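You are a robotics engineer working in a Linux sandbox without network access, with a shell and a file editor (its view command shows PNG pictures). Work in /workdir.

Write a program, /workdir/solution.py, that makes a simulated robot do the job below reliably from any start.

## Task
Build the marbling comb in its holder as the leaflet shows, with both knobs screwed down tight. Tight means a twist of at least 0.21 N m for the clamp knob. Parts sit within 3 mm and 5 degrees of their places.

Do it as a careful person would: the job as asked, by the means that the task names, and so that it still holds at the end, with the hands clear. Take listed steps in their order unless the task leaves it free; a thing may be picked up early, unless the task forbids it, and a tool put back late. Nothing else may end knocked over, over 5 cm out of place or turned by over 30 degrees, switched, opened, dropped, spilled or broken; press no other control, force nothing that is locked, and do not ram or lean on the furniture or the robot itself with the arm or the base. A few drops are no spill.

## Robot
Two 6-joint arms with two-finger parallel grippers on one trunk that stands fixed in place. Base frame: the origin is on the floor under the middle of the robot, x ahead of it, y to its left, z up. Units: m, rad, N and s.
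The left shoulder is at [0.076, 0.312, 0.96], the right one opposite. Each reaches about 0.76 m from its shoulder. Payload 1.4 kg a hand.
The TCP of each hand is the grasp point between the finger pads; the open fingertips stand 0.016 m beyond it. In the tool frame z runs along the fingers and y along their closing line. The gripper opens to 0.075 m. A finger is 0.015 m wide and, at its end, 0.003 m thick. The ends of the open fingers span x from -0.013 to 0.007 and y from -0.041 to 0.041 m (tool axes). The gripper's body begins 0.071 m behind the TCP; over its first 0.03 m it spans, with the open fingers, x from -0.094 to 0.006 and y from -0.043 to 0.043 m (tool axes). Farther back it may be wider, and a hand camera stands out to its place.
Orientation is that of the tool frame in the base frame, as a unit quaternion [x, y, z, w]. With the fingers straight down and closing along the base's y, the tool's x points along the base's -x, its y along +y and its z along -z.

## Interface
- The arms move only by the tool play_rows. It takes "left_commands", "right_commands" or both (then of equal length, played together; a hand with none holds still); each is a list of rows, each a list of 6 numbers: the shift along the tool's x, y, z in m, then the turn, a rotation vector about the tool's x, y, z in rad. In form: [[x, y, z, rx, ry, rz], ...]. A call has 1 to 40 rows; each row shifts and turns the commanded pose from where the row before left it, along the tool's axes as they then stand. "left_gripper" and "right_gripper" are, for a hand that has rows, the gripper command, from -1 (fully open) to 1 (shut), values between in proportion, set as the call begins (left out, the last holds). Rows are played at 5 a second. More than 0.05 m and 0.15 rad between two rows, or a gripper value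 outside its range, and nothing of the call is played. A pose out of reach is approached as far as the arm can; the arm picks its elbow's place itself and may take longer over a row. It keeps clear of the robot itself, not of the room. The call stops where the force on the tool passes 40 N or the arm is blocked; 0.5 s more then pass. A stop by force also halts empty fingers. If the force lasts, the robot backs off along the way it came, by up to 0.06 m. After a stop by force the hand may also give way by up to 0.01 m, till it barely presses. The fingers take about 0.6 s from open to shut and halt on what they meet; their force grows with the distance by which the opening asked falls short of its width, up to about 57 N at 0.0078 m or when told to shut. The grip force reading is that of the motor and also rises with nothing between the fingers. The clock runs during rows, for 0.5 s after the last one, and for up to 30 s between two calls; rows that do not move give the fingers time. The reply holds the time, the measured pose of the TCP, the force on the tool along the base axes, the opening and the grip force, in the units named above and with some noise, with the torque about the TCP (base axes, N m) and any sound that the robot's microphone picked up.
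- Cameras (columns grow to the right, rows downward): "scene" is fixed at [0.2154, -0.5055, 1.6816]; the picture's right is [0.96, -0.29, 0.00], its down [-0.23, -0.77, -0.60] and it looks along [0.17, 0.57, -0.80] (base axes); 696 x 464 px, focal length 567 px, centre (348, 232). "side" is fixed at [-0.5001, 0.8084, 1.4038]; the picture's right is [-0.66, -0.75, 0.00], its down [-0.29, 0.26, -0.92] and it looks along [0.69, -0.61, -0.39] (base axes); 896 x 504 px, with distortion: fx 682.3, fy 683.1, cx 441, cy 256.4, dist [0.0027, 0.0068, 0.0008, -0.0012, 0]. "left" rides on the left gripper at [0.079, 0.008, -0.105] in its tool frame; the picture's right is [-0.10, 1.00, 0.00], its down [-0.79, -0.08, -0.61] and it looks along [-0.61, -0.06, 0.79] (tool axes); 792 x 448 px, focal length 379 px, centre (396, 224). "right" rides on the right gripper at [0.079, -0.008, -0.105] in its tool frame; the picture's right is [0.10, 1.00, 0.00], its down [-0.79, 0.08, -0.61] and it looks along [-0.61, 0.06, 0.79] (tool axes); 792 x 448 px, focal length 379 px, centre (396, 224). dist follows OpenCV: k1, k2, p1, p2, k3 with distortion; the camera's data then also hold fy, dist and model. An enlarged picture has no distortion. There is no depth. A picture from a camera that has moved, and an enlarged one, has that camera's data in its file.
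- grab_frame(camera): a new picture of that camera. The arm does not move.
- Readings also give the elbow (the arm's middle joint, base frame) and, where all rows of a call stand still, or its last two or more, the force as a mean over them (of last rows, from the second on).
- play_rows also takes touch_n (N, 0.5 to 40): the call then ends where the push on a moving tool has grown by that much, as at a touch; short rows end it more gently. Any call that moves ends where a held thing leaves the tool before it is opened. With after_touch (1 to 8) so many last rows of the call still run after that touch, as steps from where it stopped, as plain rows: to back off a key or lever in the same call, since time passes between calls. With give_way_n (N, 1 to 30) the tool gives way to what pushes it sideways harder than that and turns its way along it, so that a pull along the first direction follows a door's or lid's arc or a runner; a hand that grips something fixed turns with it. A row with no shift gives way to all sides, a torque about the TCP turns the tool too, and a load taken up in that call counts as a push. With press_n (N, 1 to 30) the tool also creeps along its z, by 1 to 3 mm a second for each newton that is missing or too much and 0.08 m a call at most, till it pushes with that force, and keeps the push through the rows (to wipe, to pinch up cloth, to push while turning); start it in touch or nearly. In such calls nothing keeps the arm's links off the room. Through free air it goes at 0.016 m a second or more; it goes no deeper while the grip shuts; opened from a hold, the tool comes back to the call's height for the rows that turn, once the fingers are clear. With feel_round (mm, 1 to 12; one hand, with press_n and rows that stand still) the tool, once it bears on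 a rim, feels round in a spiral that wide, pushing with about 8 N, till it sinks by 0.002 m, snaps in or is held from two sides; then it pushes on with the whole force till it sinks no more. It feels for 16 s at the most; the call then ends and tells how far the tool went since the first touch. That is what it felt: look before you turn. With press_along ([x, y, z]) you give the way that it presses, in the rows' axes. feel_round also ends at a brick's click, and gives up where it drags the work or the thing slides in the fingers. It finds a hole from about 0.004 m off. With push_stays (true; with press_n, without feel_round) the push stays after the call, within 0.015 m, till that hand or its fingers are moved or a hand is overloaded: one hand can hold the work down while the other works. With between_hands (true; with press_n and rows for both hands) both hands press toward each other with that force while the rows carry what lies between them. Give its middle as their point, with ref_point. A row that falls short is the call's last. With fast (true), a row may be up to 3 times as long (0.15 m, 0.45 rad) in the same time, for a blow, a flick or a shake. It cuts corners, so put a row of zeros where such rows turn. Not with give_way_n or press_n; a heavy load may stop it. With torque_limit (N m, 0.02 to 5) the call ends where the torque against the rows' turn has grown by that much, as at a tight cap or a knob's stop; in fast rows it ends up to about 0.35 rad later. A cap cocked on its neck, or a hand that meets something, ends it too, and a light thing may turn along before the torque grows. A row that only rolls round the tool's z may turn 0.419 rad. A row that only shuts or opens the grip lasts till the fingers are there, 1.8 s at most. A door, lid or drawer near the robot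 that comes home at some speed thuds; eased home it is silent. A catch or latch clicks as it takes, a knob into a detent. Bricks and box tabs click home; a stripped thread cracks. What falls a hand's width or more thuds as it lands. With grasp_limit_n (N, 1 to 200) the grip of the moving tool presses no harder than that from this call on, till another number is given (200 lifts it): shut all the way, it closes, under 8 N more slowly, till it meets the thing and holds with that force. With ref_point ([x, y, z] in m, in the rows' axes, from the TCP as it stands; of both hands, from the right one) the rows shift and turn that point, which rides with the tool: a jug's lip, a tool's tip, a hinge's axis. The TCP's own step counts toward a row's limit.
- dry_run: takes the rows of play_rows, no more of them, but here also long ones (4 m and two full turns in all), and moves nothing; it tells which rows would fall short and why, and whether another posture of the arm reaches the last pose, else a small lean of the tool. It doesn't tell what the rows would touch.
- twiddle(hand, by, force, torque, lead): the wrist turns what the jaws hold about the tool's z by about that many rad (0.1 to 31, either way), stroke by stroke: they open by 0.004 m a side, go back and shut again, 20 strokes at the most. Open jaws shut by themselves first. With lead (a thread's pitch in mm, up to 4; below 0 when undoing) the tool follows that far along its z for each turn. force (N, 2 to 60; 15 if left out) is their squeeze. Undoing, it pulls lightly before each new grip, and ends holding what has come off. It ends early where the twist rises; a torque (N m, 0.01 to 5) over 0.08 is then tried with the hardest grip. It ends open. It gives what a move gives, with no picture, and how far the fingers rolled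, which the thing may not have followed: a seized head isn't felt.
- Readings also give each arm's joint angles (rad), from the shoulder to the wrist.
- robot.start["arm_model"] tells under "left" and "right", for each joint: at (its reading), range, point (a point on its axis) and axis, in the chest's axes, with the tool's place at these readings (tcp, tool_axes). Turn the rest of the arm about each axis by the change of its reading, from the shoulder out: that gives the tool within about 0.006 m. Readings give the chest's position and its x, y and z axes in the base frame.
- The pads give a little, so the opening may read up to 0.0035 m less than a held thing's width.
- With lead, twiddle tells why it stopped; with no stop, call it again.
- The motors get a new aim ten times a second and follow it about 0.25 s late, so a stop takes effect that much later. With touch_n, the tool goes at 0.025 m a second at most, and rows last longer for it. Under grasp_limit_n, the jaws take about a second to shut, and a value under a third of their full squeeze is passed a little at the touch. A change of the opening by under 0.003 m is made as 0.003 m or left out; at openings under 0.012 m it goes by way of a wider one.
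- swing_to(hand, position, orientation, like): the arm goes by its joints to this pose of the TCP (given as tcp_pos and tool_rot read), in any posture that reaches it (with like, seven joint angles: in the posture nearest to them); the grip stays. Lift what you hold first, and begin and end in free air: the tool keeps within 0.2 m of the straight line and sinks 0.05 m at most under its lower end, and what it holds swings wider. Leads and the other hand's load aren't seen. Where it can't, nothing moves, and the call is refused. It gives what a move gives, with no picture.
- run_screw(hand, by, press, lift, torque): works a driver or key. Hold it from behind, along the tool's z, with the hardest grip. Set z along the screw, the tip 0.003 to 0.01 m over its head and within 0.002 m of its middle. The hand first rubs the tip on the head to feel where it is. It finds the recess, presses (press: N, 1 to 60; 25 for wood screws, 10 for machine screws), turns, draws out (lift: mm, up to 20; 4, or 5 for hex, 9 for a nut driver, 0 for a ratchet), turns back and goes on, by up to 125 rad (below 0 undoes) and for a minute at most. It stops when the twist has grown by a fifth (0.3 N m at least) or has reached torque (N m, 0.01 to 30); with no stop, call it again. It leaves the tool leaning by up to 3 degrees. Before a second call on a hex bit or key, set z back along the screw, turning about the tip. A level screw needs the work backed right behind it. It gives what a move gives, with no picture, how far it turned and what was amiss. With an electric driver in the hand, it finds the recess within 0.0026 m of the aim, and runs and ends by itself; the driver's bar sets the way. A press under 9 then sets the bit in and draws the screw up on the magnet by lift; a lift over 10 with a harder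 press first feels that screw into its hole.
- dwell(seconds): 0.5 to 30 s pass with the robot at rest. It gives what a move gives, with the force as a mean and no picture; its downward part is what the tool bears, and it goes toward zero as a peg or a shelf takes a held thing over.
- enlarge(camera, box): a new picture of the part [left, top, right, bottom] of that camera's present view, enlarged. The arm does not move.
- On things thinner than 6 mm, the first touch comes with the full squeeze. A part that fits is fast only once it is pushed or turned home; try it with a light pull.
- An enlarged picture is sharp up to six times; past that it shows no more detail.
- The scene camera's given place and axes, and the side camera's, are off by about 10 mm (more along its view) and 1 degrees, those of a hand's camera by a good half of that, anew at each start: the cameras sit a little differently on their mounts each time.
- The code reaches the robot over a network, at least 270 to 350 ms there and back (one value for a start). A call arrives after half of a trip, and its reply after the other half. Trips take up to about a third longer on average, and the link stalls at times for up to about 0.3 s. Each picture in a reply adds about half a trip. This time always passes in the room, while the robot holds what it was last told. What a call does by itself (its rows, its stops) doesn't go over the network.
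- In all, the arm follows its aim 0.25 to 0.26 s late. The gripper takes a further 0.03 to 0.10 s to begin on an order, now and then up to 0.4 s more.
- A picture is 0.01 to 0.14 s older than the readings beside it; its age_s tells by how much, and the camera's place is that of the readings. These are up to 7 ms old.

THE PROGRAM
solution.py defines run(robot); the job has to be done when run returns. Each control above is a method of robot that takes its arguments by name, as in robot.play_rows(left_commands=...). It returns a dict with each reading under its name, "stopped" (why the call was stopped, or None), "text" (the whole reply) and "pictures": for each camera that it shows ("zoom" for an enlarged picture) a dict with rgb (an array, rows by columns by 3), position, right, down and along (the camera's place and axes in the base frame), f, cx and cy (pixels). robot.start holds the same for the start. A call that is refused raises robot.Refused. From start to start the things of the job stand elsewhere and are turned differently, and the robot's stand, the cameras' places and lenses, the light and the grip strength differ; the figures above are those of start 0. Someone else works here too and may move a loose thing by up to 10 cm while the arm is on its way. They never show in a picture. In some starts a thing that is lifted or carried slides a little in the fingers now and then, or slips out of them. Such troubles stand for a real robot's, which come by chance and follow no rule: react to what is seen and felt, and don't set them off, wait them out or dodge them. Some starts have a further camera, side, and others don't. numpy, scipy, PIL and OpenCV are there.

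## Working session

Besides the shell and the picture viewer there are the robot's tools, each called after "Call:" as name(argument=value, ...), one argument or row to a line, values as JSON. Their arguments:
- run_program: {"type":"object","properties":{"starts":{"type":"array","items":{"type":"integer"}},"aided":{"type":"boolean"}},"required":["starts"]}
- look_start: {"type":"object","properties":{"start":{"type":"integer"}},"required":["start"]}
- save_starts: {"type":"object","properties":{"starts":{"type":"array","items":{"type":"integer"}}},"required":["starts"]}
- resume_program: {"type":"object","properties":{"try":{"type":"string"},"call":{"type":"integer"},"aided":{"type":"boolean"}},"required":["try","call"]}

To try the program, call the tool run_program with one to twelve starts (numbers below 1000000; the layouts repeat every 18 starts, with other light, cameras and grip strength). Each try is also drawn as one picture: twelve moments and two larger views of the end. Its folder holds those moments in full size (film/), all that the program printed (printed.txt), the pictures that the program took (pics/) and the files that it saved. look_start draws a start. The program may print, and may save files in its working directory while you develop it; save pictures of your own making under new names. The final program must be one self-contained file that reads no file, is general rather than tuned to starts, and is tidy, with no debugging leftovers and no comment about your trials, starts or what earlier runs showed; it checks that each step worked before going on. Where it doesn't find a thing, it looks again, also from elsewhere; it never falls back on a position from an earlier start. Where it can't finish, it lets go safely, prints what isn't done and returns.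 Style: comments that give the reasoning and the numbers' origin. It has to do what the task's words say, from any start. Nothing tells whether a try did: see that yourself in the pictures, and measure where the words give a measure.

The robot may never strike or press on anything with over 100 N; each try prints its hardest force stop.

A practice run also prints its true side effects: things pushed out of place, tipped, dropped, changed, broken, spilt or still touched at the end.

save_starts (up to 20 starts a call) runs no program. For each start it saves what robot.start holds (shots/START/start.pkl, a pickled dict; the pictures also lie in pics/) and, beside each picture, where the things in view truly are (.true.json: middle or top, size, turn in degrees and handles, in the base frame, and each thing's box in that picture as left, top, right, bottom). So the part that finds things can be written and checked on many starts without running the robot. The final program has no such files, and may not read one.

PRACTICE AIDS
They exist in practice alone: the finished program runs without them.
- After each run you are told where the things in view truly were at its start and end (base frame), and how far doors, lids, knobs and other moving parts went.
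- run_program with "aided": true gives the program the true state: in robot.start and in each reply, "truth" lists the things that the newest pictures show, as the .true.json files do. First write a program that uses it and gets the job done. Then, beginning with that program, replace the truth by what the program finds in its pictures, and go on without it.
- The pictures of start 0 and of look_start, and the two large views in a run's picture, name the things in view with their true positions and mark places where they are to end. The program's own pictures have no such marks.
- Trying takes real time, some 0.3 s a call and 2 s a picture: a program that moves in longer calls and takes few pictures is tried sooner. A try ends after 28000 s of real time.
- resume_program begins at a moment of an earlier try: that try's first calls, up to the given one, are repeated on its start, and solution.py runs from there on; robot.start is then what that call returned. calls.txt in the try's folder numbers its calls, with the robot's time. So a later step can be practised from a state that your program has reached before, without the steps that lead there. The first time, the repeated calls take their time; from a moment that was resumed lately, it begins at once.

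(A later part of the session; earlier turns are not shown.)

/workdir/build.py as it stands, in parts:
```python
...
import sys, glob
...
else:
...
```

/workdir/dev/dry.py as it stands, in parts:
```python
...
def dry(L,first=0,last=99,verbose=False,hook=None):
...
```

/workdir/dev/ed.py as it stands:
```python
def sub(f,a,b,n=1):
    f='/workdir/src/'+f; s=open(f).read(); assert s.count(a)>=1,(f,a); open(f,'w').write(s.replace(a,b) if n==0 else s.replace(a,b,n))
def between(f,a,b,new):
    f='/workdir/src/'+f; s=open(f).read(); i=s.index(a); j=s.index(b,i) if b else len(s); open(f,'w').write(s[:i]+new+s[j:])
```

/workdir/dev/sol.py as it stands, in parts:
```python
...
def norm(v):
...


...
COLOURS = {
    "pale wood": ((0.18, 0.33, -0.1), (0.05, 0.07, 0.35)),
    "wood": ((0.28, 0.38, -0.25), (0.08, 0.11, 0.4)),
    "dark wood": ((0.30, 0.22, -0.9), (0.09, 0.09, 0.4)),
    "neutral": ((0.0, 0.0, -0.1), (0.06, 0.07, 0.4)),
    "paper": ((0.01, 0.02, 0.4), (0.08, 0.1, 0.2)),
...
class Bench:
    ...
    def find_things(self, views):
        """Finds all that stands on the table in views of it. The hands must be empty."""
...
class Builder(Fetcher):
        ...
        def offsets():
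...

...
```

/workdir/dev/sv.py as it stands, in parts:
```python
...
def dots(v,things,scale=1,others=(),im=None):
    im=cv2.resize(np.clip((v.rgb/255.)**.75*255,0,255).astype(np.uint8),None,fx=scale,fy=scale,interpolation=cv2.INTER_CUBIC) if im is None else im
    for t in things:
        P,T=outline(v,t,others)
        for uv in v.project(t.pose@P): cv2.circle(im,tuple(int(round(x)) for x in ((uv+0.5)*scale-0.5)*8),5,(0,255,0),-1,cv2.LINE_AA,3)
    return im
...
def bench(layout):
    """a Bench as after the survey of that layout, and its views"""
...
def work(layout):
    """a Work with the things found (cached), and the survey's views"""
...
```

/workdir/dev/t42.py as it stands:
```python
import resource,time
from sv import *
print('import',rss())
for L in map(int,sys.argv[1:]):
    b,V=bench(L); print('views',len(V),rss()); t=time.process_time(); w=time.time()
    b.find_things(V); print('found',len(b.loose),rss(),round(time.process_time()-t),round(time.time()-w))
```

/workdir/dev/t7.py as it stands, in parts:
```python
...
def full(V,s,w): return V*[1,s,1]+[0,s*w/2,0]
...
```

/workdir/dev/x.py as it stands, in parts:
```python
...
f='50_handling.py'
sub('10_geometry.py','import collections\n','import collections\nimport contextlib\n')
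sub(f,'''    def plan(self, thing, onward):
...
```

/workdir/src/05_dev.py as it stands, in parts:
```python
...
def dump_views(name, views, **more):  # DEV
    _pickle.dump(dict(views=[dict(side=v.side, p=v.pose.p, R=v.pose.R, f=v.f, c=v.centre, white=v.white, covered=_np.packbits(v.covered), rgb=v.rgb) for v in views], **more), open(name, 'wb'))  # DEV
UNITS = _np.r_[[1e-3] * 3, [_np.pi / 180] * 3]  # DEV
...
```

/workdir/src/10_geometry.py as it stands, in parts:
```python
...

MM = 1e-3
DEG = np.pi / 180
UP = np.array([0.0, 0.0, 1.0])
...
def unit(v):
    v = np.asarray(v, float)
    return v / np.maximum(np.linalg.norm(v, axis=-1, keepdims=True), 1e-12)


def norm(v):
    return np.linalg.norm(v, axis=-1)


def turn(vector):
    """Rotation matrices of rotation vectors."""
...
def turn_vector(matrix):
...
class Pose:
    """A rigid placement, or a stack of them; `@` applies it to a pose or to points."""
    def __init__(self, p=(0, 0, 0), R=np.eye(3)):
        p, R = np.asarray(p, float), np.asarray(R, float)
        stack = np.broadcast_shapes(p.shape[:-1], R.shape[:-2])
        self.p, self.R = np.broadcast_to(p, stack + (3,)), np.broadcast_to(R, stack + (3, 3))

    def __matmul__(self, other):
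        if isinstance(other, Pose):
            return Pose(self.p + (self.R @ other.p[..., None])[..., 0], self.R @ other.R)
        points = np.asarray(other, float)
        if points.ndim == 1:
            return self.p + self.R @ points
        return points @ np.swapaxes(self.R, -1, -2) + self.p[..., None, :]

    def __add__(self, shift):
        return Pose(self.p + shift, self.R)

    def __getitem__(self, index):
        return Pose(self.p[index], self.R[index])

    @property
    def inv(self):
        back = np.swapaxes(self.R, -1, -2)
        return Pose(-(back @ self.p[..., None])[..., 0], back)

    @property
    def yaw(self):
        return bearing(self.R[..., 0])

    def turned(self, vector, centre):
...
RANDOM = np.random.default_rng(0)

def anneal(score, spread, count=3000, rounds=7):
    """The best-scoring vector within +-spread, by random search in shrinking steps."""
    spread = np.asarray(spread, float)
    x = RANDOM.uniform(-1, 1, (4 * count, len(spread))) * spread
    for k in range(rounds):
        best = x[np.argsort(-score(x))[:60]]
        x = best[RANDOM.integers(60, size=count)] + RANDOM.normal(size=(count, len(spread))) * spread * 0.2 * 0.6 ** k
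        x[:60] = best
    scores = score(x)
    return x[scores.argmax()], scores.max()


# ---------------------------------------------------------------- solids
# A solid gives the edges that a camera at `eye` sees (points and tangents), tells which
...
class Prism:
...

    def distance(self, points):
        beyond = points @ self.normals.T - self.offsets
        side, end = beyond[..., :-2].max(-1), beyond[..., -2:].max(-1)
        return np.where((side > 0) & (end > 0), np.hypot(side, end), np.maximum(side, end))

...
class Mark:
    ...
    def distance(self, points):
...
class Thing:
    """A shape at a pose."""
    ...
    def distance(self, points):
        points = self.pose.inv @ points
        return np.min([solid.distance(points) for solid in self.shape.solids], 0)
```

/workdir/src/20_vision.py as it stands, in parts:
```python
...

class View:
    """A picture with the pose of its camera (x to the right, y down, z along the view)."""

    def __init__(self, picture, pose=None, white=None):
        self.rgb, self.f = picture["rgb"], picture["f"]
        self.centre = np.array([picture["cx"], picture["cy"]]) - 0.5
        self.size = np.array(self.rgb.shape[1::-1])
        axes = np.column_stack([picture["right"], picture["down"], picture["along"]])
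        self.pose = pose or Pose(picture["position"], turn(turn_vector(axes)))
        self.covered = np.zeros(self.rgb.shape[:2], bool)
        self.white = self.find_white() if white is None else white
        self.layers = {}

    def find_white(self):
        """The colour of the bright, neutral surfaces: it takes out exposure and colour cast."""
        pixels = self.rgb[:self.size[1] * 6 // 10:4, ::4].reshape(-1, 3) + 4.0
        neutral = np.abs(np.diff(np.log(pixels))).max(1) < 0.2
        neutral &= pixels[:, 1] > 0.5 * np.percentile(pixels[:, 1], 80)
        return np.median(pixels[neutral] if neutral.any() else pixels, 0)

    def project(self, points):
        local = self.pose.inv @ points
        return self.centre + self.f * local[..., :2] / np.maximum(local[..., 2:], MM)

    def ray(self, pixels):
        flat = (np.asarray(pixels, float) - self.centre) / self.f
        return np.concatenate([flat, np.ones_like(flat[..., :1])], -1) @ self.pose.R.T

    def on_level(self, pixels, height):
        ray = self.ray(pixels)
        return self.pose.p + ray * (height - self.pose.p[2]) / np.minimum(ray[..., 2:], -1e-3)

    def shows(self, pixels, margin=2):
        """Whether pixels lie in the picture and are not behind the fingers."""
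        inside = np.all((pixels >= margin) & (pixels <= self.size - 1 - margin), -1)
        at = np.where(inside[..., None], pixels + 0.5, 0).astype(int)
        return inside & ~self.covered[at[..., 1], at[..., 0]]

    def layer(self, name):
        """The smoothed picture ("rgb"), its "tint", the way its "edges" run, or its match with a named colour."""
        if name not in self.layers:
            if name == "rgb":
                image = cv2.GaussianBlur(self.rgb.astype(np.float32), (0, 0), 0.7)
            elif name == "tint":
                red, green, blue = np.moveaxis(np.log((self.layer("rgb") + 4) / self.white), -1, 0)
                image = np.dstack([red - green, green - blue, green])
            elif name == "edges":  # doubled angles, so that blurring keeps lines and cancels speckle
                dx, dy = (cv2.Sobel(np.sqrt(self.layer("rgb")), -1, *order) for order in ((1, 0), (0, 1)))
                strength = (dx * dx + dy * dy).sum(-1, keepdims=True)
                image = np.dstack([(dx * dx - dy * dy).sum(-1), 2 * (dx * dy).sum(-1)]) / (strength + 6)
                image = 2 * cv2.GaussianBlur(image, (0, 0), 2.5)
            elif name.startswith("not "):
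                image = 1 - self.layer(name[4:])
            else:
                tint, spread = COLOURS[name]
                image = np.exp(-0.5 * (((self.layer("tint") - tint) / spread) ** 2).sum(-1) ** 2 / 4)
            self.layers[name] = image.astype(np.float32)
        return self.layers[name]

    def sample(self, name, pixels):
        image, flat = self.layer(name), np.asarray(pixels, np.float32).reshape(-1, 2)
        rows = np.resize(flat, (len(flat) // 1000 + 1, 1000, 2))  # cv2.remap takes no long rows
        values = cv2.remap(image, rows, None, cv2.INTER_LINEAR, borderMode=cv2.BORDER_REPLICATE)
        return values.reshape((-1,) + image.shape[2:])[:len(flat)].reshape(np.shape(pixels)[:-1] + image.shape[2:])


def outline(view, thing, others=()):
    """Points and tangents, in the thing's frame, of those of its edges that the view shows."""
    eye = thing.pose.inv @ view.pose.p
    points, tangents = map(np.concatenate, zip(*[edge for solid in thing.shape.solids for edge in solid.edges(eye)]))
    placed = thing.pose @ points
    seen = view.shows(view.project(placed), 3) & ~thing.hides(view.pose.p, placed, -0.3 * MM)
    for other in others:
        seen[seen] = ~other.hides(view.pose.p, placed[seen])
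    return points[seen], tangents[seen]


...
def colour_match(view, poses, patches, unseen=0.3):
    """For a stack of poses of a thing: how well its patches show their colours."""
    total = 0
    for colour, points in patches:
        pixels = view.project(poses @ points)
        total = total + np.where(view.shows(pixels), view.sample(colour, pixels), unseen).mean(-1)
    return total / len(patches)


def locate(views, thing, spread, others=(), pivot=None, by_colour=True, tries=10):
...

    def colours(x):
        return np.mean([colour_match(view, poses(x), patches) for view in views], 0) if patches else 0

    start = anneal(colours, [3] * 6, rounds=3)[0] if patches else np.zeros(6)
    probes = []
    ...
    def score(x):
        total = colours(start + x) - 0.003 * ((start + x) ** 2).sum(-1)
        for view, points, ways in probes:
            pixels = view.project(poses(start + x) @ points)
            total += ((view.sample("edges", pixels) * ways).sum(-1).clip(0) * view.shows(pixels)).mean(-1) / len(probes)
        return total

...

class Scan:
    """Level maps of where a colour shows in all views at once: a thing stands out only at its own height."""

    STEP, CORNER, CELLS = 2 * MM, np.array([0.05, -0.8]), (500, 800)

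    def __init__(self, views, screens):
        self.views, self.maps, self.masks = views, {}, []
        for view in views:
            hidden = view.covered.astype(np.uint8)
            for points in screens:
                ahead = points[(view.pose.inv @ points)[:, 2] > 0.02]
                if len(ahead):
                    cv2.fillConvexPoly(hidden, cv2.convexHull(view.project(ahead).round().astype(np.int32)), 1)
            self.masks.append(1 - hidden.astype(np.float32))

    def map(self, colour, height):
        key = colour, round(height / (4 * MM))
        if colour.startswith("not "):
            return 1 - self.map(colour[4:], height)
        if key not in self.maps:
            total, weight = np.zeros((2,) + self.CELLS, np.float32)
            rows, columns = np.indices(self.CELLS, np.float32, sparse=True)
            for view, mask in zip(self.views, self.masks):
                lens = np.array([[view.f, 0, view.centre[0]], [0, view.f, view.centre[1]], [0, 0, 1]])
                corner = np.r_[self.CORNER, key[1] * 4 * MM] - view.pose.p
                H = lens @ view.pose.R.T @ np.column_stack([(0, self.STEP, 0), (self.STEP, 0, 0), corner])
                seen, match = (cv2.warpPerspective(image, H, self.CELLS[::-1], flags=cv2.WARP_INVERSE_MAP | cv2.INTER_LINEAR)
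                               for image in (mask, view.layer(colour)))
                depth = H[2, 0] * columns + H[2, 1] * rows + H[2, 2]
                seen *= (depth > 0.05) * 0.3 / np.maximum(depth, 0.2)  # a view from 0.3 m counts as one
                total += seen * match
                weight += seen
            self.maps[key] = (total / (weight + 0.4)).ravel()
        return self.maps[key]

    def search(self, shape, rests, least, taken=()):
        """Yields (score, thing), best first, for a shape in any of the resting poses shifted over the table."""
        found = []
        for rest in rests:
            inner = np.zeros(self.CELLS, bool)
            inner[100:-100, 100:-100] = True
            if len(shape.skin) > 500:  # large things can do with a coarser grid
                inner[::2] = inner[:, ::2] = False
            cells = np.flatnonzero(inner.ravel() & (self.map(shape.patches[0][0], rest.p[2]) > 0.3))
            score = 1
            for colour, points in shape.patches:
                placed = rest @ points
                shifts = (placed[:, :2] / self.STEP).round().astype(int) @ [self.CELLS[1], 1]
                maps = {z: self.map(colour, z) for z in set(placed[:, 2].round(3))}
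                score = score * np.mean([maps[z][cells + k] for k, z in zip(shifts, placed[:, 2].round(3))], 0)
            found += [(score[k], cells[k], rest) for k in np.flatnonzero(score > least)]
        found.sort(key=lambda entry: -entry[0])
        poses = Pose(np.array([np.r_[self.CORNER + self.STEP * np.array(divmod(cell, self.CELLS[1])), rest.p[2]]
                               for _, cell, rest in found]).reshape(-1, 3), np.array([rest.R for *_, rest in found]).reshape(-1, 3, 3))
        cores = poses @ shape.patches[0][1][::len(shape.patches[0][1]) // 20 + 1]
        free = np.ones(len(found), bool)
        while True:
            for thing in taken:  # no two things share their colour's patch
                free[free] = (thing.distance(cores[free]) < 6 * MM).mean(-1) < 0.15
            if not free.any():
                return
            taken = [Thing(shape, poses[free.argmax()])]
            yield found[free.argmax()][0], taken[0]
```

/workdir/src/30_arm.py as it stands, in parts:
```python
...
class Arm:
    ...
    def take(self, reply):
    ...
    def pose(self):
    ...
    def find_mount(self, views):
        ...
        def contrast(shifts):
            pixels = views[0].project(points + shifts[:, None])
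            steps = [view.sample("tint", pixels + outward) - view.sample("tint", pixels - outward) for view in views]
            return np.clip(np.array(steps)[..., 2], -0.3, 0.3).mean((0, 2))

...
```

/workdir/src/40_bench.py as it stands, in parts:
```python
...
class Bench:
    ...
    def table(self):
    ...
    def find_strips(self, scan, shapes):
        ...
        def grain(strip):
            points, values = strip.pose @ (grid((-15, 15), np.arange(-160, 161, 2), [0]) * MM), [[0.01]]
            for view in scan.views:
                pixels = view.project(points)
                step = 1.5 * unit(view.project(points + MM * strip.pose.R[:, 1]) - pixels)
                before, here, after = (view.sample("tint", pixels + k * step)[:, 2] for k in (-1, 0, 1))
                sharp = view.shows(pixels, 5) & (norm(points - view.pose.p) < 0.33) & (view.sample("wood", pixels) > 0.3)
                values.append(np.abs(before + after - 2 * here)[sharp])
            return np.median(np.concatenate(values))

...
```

```bash
cd /workdir; cp -r src src_020; cat > dev/p1.py <<'EOF'
from ed import *
between('20_vision.py','class View:','    def project(self','''class View:
    """A picture with the pose of its camera (x to the right, y down, z along the view).

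    Its layers hold 255 times their values as whole numbers, as a survey's twenty views would else fill the memory.
    """

    def __init__(self, picture, pose=None, white=None):
        self.rgb, self.f = cv2.GaussianBlur(picture["rgb"].astype(np.uint16) * 255, (0, 0), 0.7), picture["f"]
        self.centre = np.array([picture["cx"], picture["cy"]]) - 0.5
        self.size = np.array(self.rgb.shape[1::-1])
        axes = np.column_stack([picture["right"], picture["down"], picture["along"]])
        self.pose = pose or Pose(picture["position"], turn(turn_vector(axes)))
        self.covered = np.zeros(self.rgb.shape[:2], bool)
        self.white = self.find_white(picture["rgb"]) if white is None else white
        self.layers = {}

    @staticmethod
    def find_white(rgb):
        """The colour of the bright, neutral surfaces: it takes out exposure and colour cast."""
        pixels = rgb[:len(rgb) * 6 // 10:4, ::4].reshape(-1, 3) + 4.0
        neutral = np.abs(np.diff(np.log(pixels))).max(1) < 0.2
        neutral &= pixels[:, 1] > 0.5 * np.percentile(pixels[:, 1], 80)
        return np.median(pixels[neutral] if neutral.any() else pixels, 0)

''')
between('20_vision.py','    def layer(self','def outline','''    def layer(self, name):
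        """The smoothed picture ("rgb"), the way its "edges" run, or its match with a named colour."""
        if name != "rgb" and name not in self.layers:
            rgb = self.rgb / np.float32(255)
            if name == "edges":  # doubled angles, so that blurring keeps lines and cancels speckle
                dx, dy = (cv2.Sobel(np.sqrt(rgb), -1, *order) for order in ((1, 0), (0, 1)))
                xx, yy, xy = (sum(cv2.split(v)) for v in (dx * dx, dy * dy, dx * dy))
                ways = cv2.merge([v / (xx + yy + 6) for v in (xx - yy, 2 * xy)])
                self.layers[name] = (2 * 255 * cv2.GaussianBlur(ways, (0, 0), 2.5)).astype(np.int16)
            else:
                red, green, blue = (np.log((v + 4) / float(white)) for v, white in zip(cv2.split(rgb), self.white))
                miss = sum(((v - tint) / spread) ** 2 for v, tint, spread in zip((red - green, green - blue, green), *COLOURS[name]))
                self.layers[name] = (255 * np.exp(-np.minimum(miss, 8) ** 2 / 8)).astype(np.uint8)
        return self.layers.get(name, self.rgb)

    def sample(self, name, pixels):
        if name.startswith("not "):
            return 1 - self.sample(name[4:], pixels)
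        image, flat = self.layer(name), np.asarray(pixels, np.float32).reshape(-1, 2)
        rows = np.resize(flat, (len(flat) // 1000 + 1, 1000, 2))  # cv2.remap takes no long rows
        values = cv2.remap(image, rows, None, cv2.INTER_LINEAR, borderMode=cv2.BORDER_REPLICATE) / np.float32(255)
        return values.reshape((-1,) + image.shape[2:])[:len(flat)].reshape(np.shape(pixels)[:-1] + image.shape[2:])

    def brightness(self, pixels):
        return np.log(self.sample("rgb", pixels)[..., 1] + 4)


''')
sub('30_arm.py','''view.sample("tint", pixels + outward) - view.sample("tint", pixels - outward) for view in views]
            return np.clip(np.array(steps)[..., 2], -0.3, 0.3).mean((0, 2))''','''view.brightness(pixels + outward) - view.brightness(pixels - outward) for view in views]
            return np.clip(steps, -0.3, 0.3).mean((0, 2))''')
sub('40_bench.py','view.sample("tint", pixels + k * step)[:, 2]','view.brightness(pixels + k * step)')
between('20_vision.py','class Scan:',None,'''class Scan:
    """Level maps of where a colour shows in all views at once: a thing stands out only at its own height."""

    STEP, CORNER, CELLS = 2 * MM, np.array([0.05, -0.8]), (500, 800)

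    def __init__(self, views, screens):
        self.views, self.maps, self.masks = views, {}, []
        for view in views:
            mask = np.where(view.covered, 0, 255).astype(np.uint8)
            for points in screens:
                ahead = points[(view.pose.inv @ points)[:, 2] > 0.02]
                if len(ahead):
                    cv2.fillConvexPoly(mask, cv2.convexHull(view.project(ahead).round().astype(np.int32)), 0)
            self.masks.append(mask)
            view.layers.clear()

    def map(self, colour, height):
        key = colour, round(height / (4 * MM))
        if key not in self.maps:
            total, weight = np.zeros((2,) + self.CELLS, np.float32)
            rows, columns = np.indices(self.CELLS, np.float32, sparse=True)
            for view, mask in zip(self.views, self.masks):
                lens = np.array([[view.f, 0, view.centre[0]], [0, view.f, view.centre[1]], [0, 0, 1]])
                corner = np.r_[self.CORNER, key[1] * 4 * MM] - view.pose.p
                H = lens @ view.pose.R.T @ np.column_stack([(0, self.STEP, 0), (self.STEP, 0, 0), corner])
                seen, match = (cv2.warpPerspective(image, H, self.CELLS[::-1], flags=cv2.WARP_INVERSE_MAP | cv2.INTER_LINEAR)
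                               for image in (mask, view.layer(colour)))
                depth = float(H[2, 0]) * columns + (float(H[2, 1]) * rows + float(H[2, 2]))
                seen = seen * (depth > 0.05) * (0.3 / 255 / np.maximum(depth, 0.2))  # a view from 0.3 m counts as one
                total += seen * match
                weight += seen
            self.maps[key] = (total / (weight + 0.4)).astype(np.uint8).ravel()
        return self.maps[key]

    def match(self, colour, points, cells):
        """How well a colour shows at points that are shifted to each of the cells."""
        if colour.startswith("not "):
            return 1 - self.match(colour[4:], points, cells)
        shifts = (points[:, :2] / self.STEP).round().astype(int) @ [self.CELLS[1], 1]
        return sum(self.map(colour, z)[cells + shift] / 255 for shift, z in zip(shifts, points[:, 2])) / len(points)

    def search(self, shape, rests, least, taken=()):
        """Yields (score, thing), best first, for a shape in any of the resting poses shifted over the table."""
        inner, found = np.zeros(self.CELLS, bool), []
        inner[100:-100, 100:-100] = True
        if len(shape.skin) > 500:  # large things can do with a coarser grid
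            inner[::2] = inner[:, ::2] = False
        for k, rest in enumerate(rests):
            cells, score = np.flatnonzero(inner.ravel() & (self.map(shape.patches[0][0], rest.p[2]) > 0.3 * 255)), 1
            for colour, points in shape.patches:
                score = score * self.match(colour, rest @ points, cells)
                cells, score = cells[score > least], score[score > least]
            found.append(np.c_[score, np.transpose(np.divmod(cells, self.CELLS[1])), np.full(len(cells), k)])
        found = np.vstack(found)
        found = found[np.argsort(-found[:, 0])[:20000]]
        kinds = Pose([rest.p for rest in rests], [rest.R for rest in rests])[found[:, 3].astype(int)]
        poses = Pose(np.c_[self.CORNER + self.STEP * found[:, 1:3], kinds.p[:, 2]], kinds.R)
        cores = poses @ shape.patches[0][1][::len(shape.patches[0][1]) // 20 + 1]
        free = np.ones(len(found), bool)
        while True:
            for thing in taken:  # no two things share their colour's patch
                free[free] = (thing.distance(cores[free]) < 6 * MM).mean(-1) < 0.15
            if not free.any():
                return
            taken = [Thing(shape, poses[free.argmax()])]
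            yield found[free.argmax(), 0], taken[0]
''')
between('10_geometry.py','def anneal(','# ---------------------------------------------------------------- solids','''def in_pieces(function, items, size):
    """Calls a function on a long array piece by piece, which spares the memory."""
    return np.concatenate([function(items[first:first + size]) for first in range(0, max(len(items), 1), size)])


def anneal(score, spread, count=3000, rounds=7):
    """The best-scoring vector within +-spread, by random search in shrinking steps."""
    spread = np.asarray(spread, float)
    x = RANDOM.uniform(-1, 1, (4 * count, len(spread))) * spread
    for k in range(rounds):
        best = x[np.argsort(-in_pieces(score, x, 300))[:60]]
        x = best[RANDOM.integers(60, size=count)] + RANDOM.normal(size=(count, len(spread))) * spread * 0.2 * 0.6 ** k
        x[:60] = best
    scores = in_pieces(score, x, 300)
    return x[scores.argmax()], scores.max()


''')
sub('10_geometry.py','''        points = self.pose.inv @ points
        return np.min([solid.distance(points) for solid in self.shape.solids], 0)''','''        back, solids = self.pose.inv, [solid for solid in self.shape.solids if not isinstance(solid, Mark)]
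        gaps = in_pieces(lambda some: np.min([solid.distance(back @ some) for solid in solids], 0), points.reshape(-1, 3), 5000)
        return gaps.reshape(points.shape[:-1])''')
sub('10_geometry.py','''    def distance(self, points):
        return np.ones(points.shape[:-1])

''','')
sub('10_geometry.py','''        beyond = points @ self.normals.T - self.offsets
        side, end = beyond[..., :-2].max(-1), beyond[..., -2:].max(-1)
''','''        beyond = self.normals @ points.T - self.offsets[:, None]
        side, end = beyond[:-2].max(0), beyond[-2:].max(0)
''')
sub('10_geometry.py','MM = 1e-3\n','cv2.setNumThreads(1)\n\nMM = 1e-3\n')
sub('05_dev.py','rgb=v.rgb)','rgb=(v.rgb // 255).astype("u1"))')
EOF
cd dev; python p1.py; sed -i 's#(v.rgb/255.)#(v.rgb/65025.)#' sv.py; cd ..; python build.py lib; cd dev; OMP_NUM_THREADS=1 python t42.py 0; python t42.py 6; env | grep -i thread
```

```text
import (96, 96)
views 20 (168, 144)
found 22 (236, 217) 32 32
import (96, 97)
views 20 (169, 145)
found 22 (236, 217) 39 39
```

```bash
cd /workdir/dev; OMP_NUM_THREADS=1 python -m cProfile -s tottime t42.py 0 | head -40 | cut -c1-150; cat > t43.py <<'EOF'
from sv import *
for L in map(int,sys.argv[1:]):
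    old,_=work(L); b,V=bench(L); b.find_things(V); bad=[]
    for t in old.loose:
        d=min([norm(t.pose.p-u.pose.p) for u in b.loose if u.shape is t.shape]+[9])
        if d>0.003: bad.append((t.shape.name,round(d/MM)))
    print(L,len(old.loose),len(b.loose),bad,(norm(old.leaflet.pose.p-b.leaflet.pose.p)/MM).round(),flush=True)
EOF
```

```text
import (99, 99)
views 20 (171, 147)
found 22 (239, 220) 33 33
         7158999 function calls (7138166 primitive calls) in 33.838 seconds

   Ordered by: internal time

   ncalls  tottime  percall  cumtime  percall filename:lineno(function)
    62571    4.804    0.000    4.946    0.000 sol.py:113(__matmul__)
     1560    4.185    0.003    4.185    0.003 {warpPerspective}
    14160    3.955    0.000    7.102    0.001 sol.py:386(shows)
   119665    3.686    0.000    3.686    0.000 {method 'reduce' of 'numpy.ufunc' objects}
    23332    3.341    0.000    5.996    0.000 sol.py:374(project)
    16332    1.735    0.000    1.735    0.000 {remap}
    21844    1.208    0.000    6.267    0.000 sol.py:566(map)
    62686    0.623    0.000    0.853    0.000 _index_tricks_impl.py:344(__getitem__)
   102468    0.548    0.000    0.811    0.000 _stride_tricks_impl.py:340(_broadcast_to)
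21532/16332    0.435    0.000    3.306    0.000 sol.py:407(sample)
    14800    0.431    0.000    0.881    0.000 sol.py:240(hides)
       31    0.413    0.013    6.189    0.200 sol.py:454(track)
    17112    0.375    0.000    1.295    0.000 sol.py:392(layer)
     5200    0.372    0.000   17.939    0.003 sol.py:507(colour_match)
      168    0.363    0.002    0.363    0.002 {split}
     8111    0.281    0.000    0.298    0.000 sol.py:77(turn)
     1284    0.272    0.000    1.275    0.001 sol.py:430(find_edges)
     7666    0.254    0.000    0.823    0.000 sol.py:136(turned)
    29044    0.236    0.000    0.236    0.000 {method 'astype' of 'numpy.ndarray' objects}
    16332    0.235    0.000    0.370    0.000 fromnumeric.py:1533(resize)
   262023    0.225    0.000    0.225    0.000 {built-in method numpy.asarray}
    17808    0.198    0.000    0.929    0.000 sol.py:198(line_points)
      480    0.195    0.000    0.195    0.000 sol.py:402(<genexpr>)
    51119    0.188    0.000    1.366    0.000 sol.py:108(__init__)
    35313    0.185    0.000    1.175    0.000 sol.py:127(inv)
      480    0.158    0.000    0.158    0.000 sol.py:403(<genexpr>)
    51810    0.145    0.000    0.187    0.000 _methods.py:98(_clip)
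    38773    0.142    0.000    0.319    0.000 _linalg.py:2623(norm)
       38    0.134    0.004    0.134    0.004 {GaussianBlur}
    22058    0.132    0.000    4.274    0.000 sol.py:589(<genexpr>)
    12669    0.128    0.000    0.354    0.000 _methods.py:117(_mean)
     5136    0.120    0.000    0.561    0.000 sol.py:437(<genexpr>)
```

```bash
cd /workdir; cat > dev/p1.py <<'EOF'
from ed import *
sub('10_geometry.py','''        return points @ np.swapaxes(self.R, -1, -2) + self.p[..., None, :]''','''        return np.swapaxes(self.R @ np.swapaxes(points, -1, -2) + self.p[..., None], -1, -2)''')
sub('10_geometry.py','''    return v / np.maximum(np.linalg.norm(v, axis=-1, keepdims=True), 1e-12)''','''    return v / np.maximum(norm(v), 1e-12)[..., None]''')
sub('10_geometry.py','''    return np.linalg.norm(v, axis=-1)
''','''    return np.sqrt(np.einsum("...i,...i", v, v))
''')
sub('10_geometry.py','''        stack = np.broadcast_shapes(p.shape[:-1], R.shape[:-2])
        self.p, self.R = np.broadcast_to(p, stack + (3,)), np.broadcast_to(R, stack + (3, 3))
''','''        if p.shape[:-1] != R.shape[:-2]:
            stack = np.broadcast_shapes(p.shape[:-1], R.shape[:-2])
            p, R = np.broadcast_to(p, stack + (3,)), np.broadcast_to(R, stack + (3, 3))
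        self.p, self.R = p, R
''')
sub('10_geometry.py','''    @property
    def inv(self):''','''    @functools.cached_property
    def inv(self):''')
sub('20_vision.py','''    def project(self, points):
        local = self.pose.inv @ points
        return self.centre + self.f * local[..., :2] / np.maximum(local[..., 2:], MM)
''','''    def project(self, points, poses=Pose()):
        """The pixels at which points show; those of a thing, for each of its poses."""
        local = self.pose.inv @ poses @ points
        return local[..., :2] * (self.f / np.maximum(local[..., 2:], MM)) + self.centre
''')
sub('20_vision.py','''        inside = np.all((pixels >= margin) & (pixels <= self.size - 1 - margin), -1)
        at = np.where(inside[..., None], pixels + 0.5, 0).astype(int)
        return inside & ~self.covered[at[..., 1], at[..., 0]]
''','''        (width, height), columns, rows = self.size, (pixels[..., 0] + 0.5).astype(int), (pixels[..., 1] + 0.5).astype(int)
        inside = (np.minimum(columns, rows) >= margin) & (columns < width - margin) & (rows < height - margin)
        return inside & ~self.covered.take((rows * width + columns) * inside)
''')
sub('20_vision.py','''        image, flat = self.layer(name), np.asarray(pixels, np.float32).reshape(-1, 2)
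        rows = np.resize(flat, (len(flat) // 1000 + 1, 1000, 2))  # cv2.remap takes no long rows
        values = cv2.remap(image, rows, None, cv2.INTER_LINEAR, borderMode=cv2.BORDER_REPLICATE) / np.float32(255)
        return values.reshape((-1,) + image.shape[2:])[:len(flat)].reshape(np.shape(pixels)[:-1] + image.shape[2:])
''','''        columns, rows = (np.atleast_2d(pixels[..., k]).astype(np.float32, order="C") for k in (0, 1))
        values = cv2.remap(self.layer(name), columns, rows, cv2.INTER_LINEAR, borderMode=cv2.BORDER_REPLICATE)
        return values.reshape(pixels.shape[:-1] + values.shape[2:]) / np.float32(255)
''')
sub('20_vision.py','view.project(poses @ points)','view.project(points, poses)')
sub('20_vision.py','''        total = colours(start + x) - 0.003 * ((start + x) ** 2).sum(-1)
        for view, points, ways in probes:
            pixels = view.project(poses(start + x) @ points)
            total += ((view.sample("edges", pixels) * ways).sum(-1).clip(0) * view.shows(pixels)).mean(-1) / len(probes)
''','''        stack = poses(start + x)
        total = colours(stack) - 0.003 * norm(start + x) ** 2
        for view, points, ways in probes:
            pixels = view.project(points, stack)
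            agreement = np.einsum("...i,...i", view.sample("edges", pixels), ways)
            total += (agreement.clip(0) * view.shows(pixels)).mean(-1) / len(probes)
''')
sub('20_vision.py','''    def colours(x):
        return np.mean([colour_match(view, poses(x), patches) for view in views], 0) if patches else 0

    start = anneal(colours, [3] * 6, rounds=3)[0]''','''    def colours(stack):
        return np.mean([colour_match(view, stack, patches) for view in views], 0) if patches else 0

    start = anneal(lambda x: colours(poses(x)), [3] * 6, rounds=3)[0]''')
sub('20_vision.py','''    def ray(self, pixels):
        flat = (np.asarray(pixels, float) - self.centre) / self.f
        return np.concatenate([flat, np.ones_like(flat[..., :1])], -1) @ self.pose.R.T

    def on_level(self, pixels, height):
        ray = self.ray(pixels)
        return self.pose.p + ray * (height - self.pose.p[2]) / np.minimum(ray[..., 2:], -1e-3)

''','''    def ray(self, pixels):  # DEV
        flat = (np.asarray(pixels, float) - self.centre) / self.f  # DEV
        return np.concatenate([flat, np.ones_like(flat[..., :1])], -1) @ self.pose.R.T  # DEV
    def on_level(self, pixels, height):  # DEV
        ray = self.ray(pixels)  # DEV
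        return self.pose.p + ray * (height - self.pose.p[2]) / np.minimum(ray[..., 2:], -1e-3)  # DEV
''')
sub('10_geometry.py','in_pieces(score, x, 300)','in_pieces(score, x, 500)',0)
EOF
cd dev; python p1.py; cd ..; grep -n "on_level\|\.ray(" src/* | grep -v DEV; python build.py lib; cd dev; OMP_NUM_THREADS=1 python -m cProfile -s tottime t42.py 0 | head -24 | cut -c1-150
```

```text
import (99, 99)
views 20 (171, 147)
found 22 (248, 224) 24 24
         5076971 function calls (5058218 primitive calls) in 24.868 seconds

   Ordered by: internal time

   ncalls  tottime  percall  cumtime  percall filename:lineno(function)
     1560    4.819    0.003    4.819    0.003 {warpPerspective}
    63727    2.592    0.000    2.841    0.000 sol.py:115(__matmul__)
    11404    1.942    0.000    1.942    0.000 {remap}
    18404    1.631    0.000    4.124    0.000 sol.py:376(project)
     9232    1.371    0.000    2.075    0.000 sol.py:387(shows)
    21844    1.320    0.000    6.966    0.000 sol.py:568(map)
    62686    0.794    0.000    1.096    0.000 _index_tricks_impl.py:344(__getitem__)
    60073    0.738    0.000    0.738    0.000 {method 'reduce' of 'numpy.ufunc' objects}
    56156    0.574    0.000    0.574    0.000 {method 'astype' of 'numpy.ndarray' objects}
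       31    0.516    0.017    6.777    0.219 sol.py:454(track)
    14800    0.505    0.000    1.053    0.000 sol.py:242(hides)
     9236    0.471    0.000    0.471    0.000 {method 'take' of 'numpy.ndarray' objects}
    12184    0.422    0.000    1.437    0.000 sol.py:393(layer)
      168    0.412    0.002    0.412    0.002 {split}
14524/11404    0.345    0.000    3.463    0.000 sol.py:408(sample)
     1284    0.333    0.000    1.399    0.001 sol.py:430(find_edges)
```

```bash
cd /workdir/dev; (OMP_NUM_THREADS=1 python t43.py $(seq 0 17) > o3.txt 2>&1 &) ; cat > t44.py <<'EOF'
import resource,cProfile,pstats
from dry import *
sol.print=lambda *a:0
p=cProfile.Profile(); p.enable()
for L in map(int,sys.argv[1:]): dry(L); print('peak',resource.getrusage(0).ru_maxrss//1024)
p.disable(); s=pstats.Stats(p); s.sort_stats('tottime').print_stats(14); s.sort_stats('cumtime').print_stats(28)
EOF
OMP_NUM_THREADS=1 python t44.py 11 | cut -c1-170 | grep -v '^$'
```

```text
11 ok 897s 381c 115v cpu112 13:guider0.6> ~r0.097 ~r0.077 ~r0.05 16:clampr0.36 T45:136 T45:96 GAP (-0.0044, ['fetch_strip', 'hand_over'], '16') LEE (0.09, ['fetch', 'rake
peak 181
         37838355 function calls (36834541 primitive calls) in 111.982 seconds
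   Ordered by: internal time
   List reduced from 510 to 14 due to restriction <14>
   ncalls  tottime  percall  cumtime  percall filename:lineno(function)
     4896   22.730    0.005   66.351    0.014 /workdir/dev/sol.py:1120(clearance)
   290504   20.201    0.000   24.678    0.000 /workdir/dev/sol.py:247(distance)
   771649    9.865    0.000   12.460    0.000 /workdir/dev/sol.py:115(__matmul__)
   200760    9.391    0.000   22.741    0.000 /workdir/dev/sol.py:789(hand_distance)
  1588576    8.527    0.000    8.527    0.000 {method 'reduce' of 'numpy.ufunc' objects}
   181024    3.277    0.000    5.213    0.000 /workdir/dev/sol.py:242(hides)
1204560/200760    3.074    0.000    3.498    0.000 {built-in method _functools.reduce}
       99    2.408    0.024   43.273    0.437 /workdir/dev/sol.py:1729(stroke)
   602282    2.358    0.000    2.358    0.000 {built-in method numpy._core._multiarray_umath.interp}
    10036    2.097    0.000    3.688    0.000 /workdir/dev/sol.py:742(inverse)
   204033    1.563    0.000    1.563    0.000 {method 'reshape' of 'numpy.ndarray' objects}
   803040    1.534    0.000    5.319    0.000 /workdir/dev/sol.py:793(<genexpr>)
    47377    1.088    0.000    1.150    0.000 /workdir/dev/sol.py:77(turn)
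         37838355 function calls (36834541 primitive calls) in 111.982 seconds
   Ordered by: cumulative time
   List reduced from 510 to 28 due to restriction <28>
   ncalls  tottime  percall  cumtime  percall filename:lineno(function)
        1    0.000    0.000  111.983  111.983 /workdir/dev/dry.py:4(dry)
        1    0.001    0.001  111.779  111.779 /workdir/dev/sol.py:2233(build)
       21    0.000    0.000  111.778    5.323 /workdir/dev/sol.py:2214(persist)
    23/21    0.004    0.000   89.829    4.278 /workdir/dev/sol.py:1810(fetch)
        1    0.000    0.000   68.719   68.719 /workdir/dev/sol.py:2049(bring_knobs_near)
     4896   22.730    0.005   66.351    0.014 /workdir/dev/sol.py:1120(clearance)
        2    0.000    0.000   58.087   29.043 /workdir/dev/sol.py:1787(rake)
       99    0.005    0.000   43.278    0.437 /workdir/dev/dry.py:36(stroke)
       99    2.408    0.024   43.273    0.437 /workdir/dev/sol.py:1729(stroke)
        2    0.004    0.002   39.713   19.857 /workdir/dev/sol.py:1774(raking)
    31092    0.146    0.000   35.333    0.001 /workdir/dev/sol.py:345(distance)
    31092    0.395    0.000   33.681    0.001 /workdir/dev/sol.py:179(in_pieces)
    82344    0.525    0.000   33.258    0.000 /workdir/dev/sol.py:347(<lambda>)
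     1697    0.106    0.000   32.672    0.019 /workdir/dev/sol.py:1457(room)
       89    0.020    0.000   29.569    0.332 /workdir/dev/sol.py:1526(plan)
       15    0.003    0.000   29.422    1.961 /workdir/dev/sol.py:1919(insert)
       17    0.001    0.000   27.140    1.596 /workdir/dev/sol.py:1853(fetch_for)
   290504   20.201    0.000   24.678    0.000 /workdir/dev/sol.py:247(distance)
      291    0.106    0.000   24.187    0.083 /workdir/dev/sol.py:1467(rate)
   200760    9.391    0.000   22.741    0.000 /workdir/dev/sol.py:789(hand_distance)
       29    0.000    0.000   20.072    0.692 /workdir/dev/dry.py:32(inspect)
       29    0.003    0.000   20.071    0.692 /workdir/dev/sol.py:1556(inspect)
       31    0.281    0.009   18.341    0.592 /workdir/dev/sol.py:1224(viewpoint)
   771649    9.865    0.000   12.460    0.000 /workdir/dev/sol.py:115(__matmul__)
   102/93    0.005    0.000   10.702    0.115 /workdir/dev/sol.py:1185(go)
        2    0.000    0.000   10.646    5.323 /workdir/dev/sol.py:2028(lay)
      102    0.029    0.000    9.796    0.096 /workdir/dev/sol.py:1157(route)
        2    0.000    0.000    9.298    4.649 /workdir/dev/sol.py:2005(fetch_strip)
```

```bash
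cd /workdir; cat dev/lg.sh; grep -nE "^(STEP|TROUBLE|GIVEN|seated|END|STOP)" runs/020_start46/log.txt | cut -c1-170 | head -120
```

```text
#!/bin/bash
# lg.sh RUN START [from-pattern]: the telling lines of a log
sed -n "/${3:-CHECKPOINT survey}/,\$p" /workdir/runs/$1_start$2/log.txt | grep -v -E "^(play|settle|look|view|candidate|sight|mount)" | cut -c1-${W:-130} | tr -s ' '
104:STEP 0 thick pin 162.2 169
173:seated thick pin 0.94 163 [ 0.2  2.1  1.6  0.  -0.3  0. ]
174:TROUBLE a thick pin does not seem to sit in its place persist:2207/insert:1954/confirm:1901
182:STEP 1 thick pin 249.8 182
231:seated thick pin 0.94 162 [ 0.2  1.3  1.9  0.2 -0.4  0. ]
233:STEP 2 thick pin 292.6 190
306:seated thick pin 0.95 162 [-0.1  3.1  2.2  0.2 -0.5  0. ]
307:TROUBLE a thick pin does not seem to sit in its place persist:2207/insert:1954/confirm:1901
315:STEP 3 thick pin 358.6 202
358:seated thick pin 0.96 165 [-0.   2.3  2.7  0.3 -0.5  0. ]
359:TROUBLE a thick pin does not seem to sit in its place persist:2207/insert:1954/confirm:1901
367:STEP 4 thick pin 405.9 213
418:seated thick pin 0.95 121 [ 1.9  0.3  2.3 -0.3 -0.2 -0. ]
419:TROUBLE a thick pin does not seem to sit in its place persist:2207/insert:1954/confirm:1901
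428:STEP 5 thick pin 476.3 226
640:seated thick pin 0.93 154 [ 1.7  0.9  1.8 -0.3 -0.3 -0. ]
641:TROUBLE a thick pin does not seem to sit in its place persist:2207/insert:1954/confirm:1901
649:STEP 6 thin pin 637.4 255
773:seated thin pin 0.97 171 [-0.2  2.8  1.6  0.1 -0.4  0. ]
774:TROUBLE a thin pin does not seem to sit in its place persist:2207/insert:1954/confirm:1901
782:STEP 7 thin pin 734.2 273
853:seated thin pin 0.94 171 [ 1.5  3.3  1.7  0.1 -0.3  0. ]
854:TROUBLE a thin pin does not seem to sit in its place persist:2207/insert:1954/confirm:1901
1038:TROUBLE a thin pin is not in the hand as it should be persist:2207/insert:1938/sight_part:1876
1040:TROUBLE the right hand finds no place for a thin pin persist:2206/recover:2192/empty_hands:2185/put_away:1633
1042:TROUBLE the right hand finds no place for a thin pin persist:2206/recover:2192/empty_hands:2185/put_away:1633
1044:TROUBLE the right hand finds no place for a thin pin persist:2206/recover:2192/empty_hands:2185/put_away:1633
1045:TROUBLE the right hand finds no place for a thin pin persist:2206/recover:2192/empty_hands:2185/put_away:1633
1046:GIVEN UP 7
1047:TROUBLE the right hand finds no place for a thin pin persist:2207/recover:2192/empty_hands:2185/put_away:1633
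1048:TROUBLE the right hand finds no place for a thin pin persist:2206/recover:2192/empty_hands:2185/put_away:1633
1049:TROUBLE the right hand finds no place for a thin pin persist:2206/recover:2192/empty_hands:2185/put_away:1633
1050:TROUBLE the right hand finds no place for a thin pin persist:2206/recover:2192/empty_hands:2185/put_away:1633
1051:TROUBLE the right hand finds no place for a thin pin persist:2206/recover:2192/empty_hands:2185/put_away:1633
1052:TROUBLE the right hand finds no place for a thin pin persist:2206/recover:2192/empty_hands:2185/put_away:1633
1053:STEP 8 thin pin 949.6 316
1118:seated thin pin 0.87 165 [ 0.2  0.9  1.7  0.3 -0.4 -0. ]
1120:STEP 9 thin pin 1001.2 327
1183:seated thin pin 0.94 167 [-0.6  2.2  2.1  0.2 -0.4 -0. ]
1184:TROUBLE a thin pin does not seem to sit in its place persist:2207/insert:1954/confirm:1901
1192:STEP 10 thin pin 1056.0 341
1265:seated thin pin 0.94 167 [ 0.1  0.7  2.5  0.3 -0.4  0. ]
1266:TROUBLE a thin pin does not seem to sit in its place persist:2207/insert:1954/confirm:1901
1274:STEP 11 thin pin 1120.0 353
1331:seated thin pin 0.62 107 [ 0.5  2.6  3.9 -1.1  1.8  0. ]
1332:TROUBLE a thin pin does not seem to sit in its place persist:2207/insert:1954/confirm:1901
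1340:STEP 12 thin pin 1178.5 365
1347:TROUBLE a thin pin is not where it was persist:2207/insert:1912/fetch_for:1845/fetch:1803/inspect:1580
1395:TROUBLE no thin pin is in sight persist:2207/insert:1912/fetch_for:1843/find:1432
1434:STOP clock: 1309.7
1452:STOP clock: 1311.1
1470:STOP clock: 1312.5
1487:TROUBLE the left hand stopped on its way: fell short persist:2206/recover:2198/sweep:1253/go:1187
1489:STOP clock: 1314.0
1510:STOP clock: 1320.5
1573:TROUBLE no thin pin is in sight persist:2207/insert:1912/fetch_for:1843/find:1432
1606:STOP clock: 1423.3
1624:STOP clock: 1424.9
1642:STOP clock: 1426.6
1659:TROUBLE the left hand stopped on its way: stopped in row 3 (left hand): the arm was blocked (hand on something outside); the commanded pose is now the measured one p
1664:STOP clock: 1435.3
1690:STOP clock: 1448.8
1708:STOP clock: 1450.3
1725:TROUBLE the left hand stopped on its way: stopped in row 3 (left hand): the force on the tool passed its limit at 51 N (the readings are from after the stop); the co
1726:GIVEN UP 12
1728:STOP clock: 1451.9
1788:STEP 13 guide peg 1491.5 421
1794:TROUBLE a guide peg is not where it was persist:2207/insert:1912/fetch_for:1845/fetch:1803/inspect:1580
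1850:TROUBLE a guide peg is not where it was persist:2207/insert:1912/fetch_for:1845/fetch:1803/inspect:1580
1958:TROUBLE a guide peg is out of reach persist:2207/insert:1912/fetch_for:1845/fetch:1812
2025:STOP clock: 1847.9
2045:TROUBLE something is in the way of the right hand persist:2207/insert:1912/fetch_for:1845/fetch:1809/rake:1777/fetch:1814/take:1601/descend:1589
2136:TROUBLE a guide peg is not where it was persist:2207/insert:1912/fetch_for:1845/fetch:1809/rake:1791/inspect:1580
2217:TROUBLE the right fingers missed a clamp bar persist:2207/insert:1912/fetch_for:1845/fetch:1809/rake:1777/fetch:1814/take:1602/grasp:1596
2218:GIVEN UP 13
2261:STEP 14 guide peg 2133.8 614
2362:seated guide peg 0.62 102 [1.4 1.2 5.4 0.1 0.4 0. ]
2363:TROUBLE a guide peg does not seem to sit in its place persist:2207/insert:1954/confirm:1901
2371:STEP 15 cork strip 2243.5 636
2378:TROUBLE a knob is not where it was persist:2207/bring_knobs_near:2041/fetch:1805/inspect:1580
2511:TROUBLE the left fingers missed a knob persist:2207/bring_knobs_near:2041/fetch:1814/take:1602/grasp:1596
```

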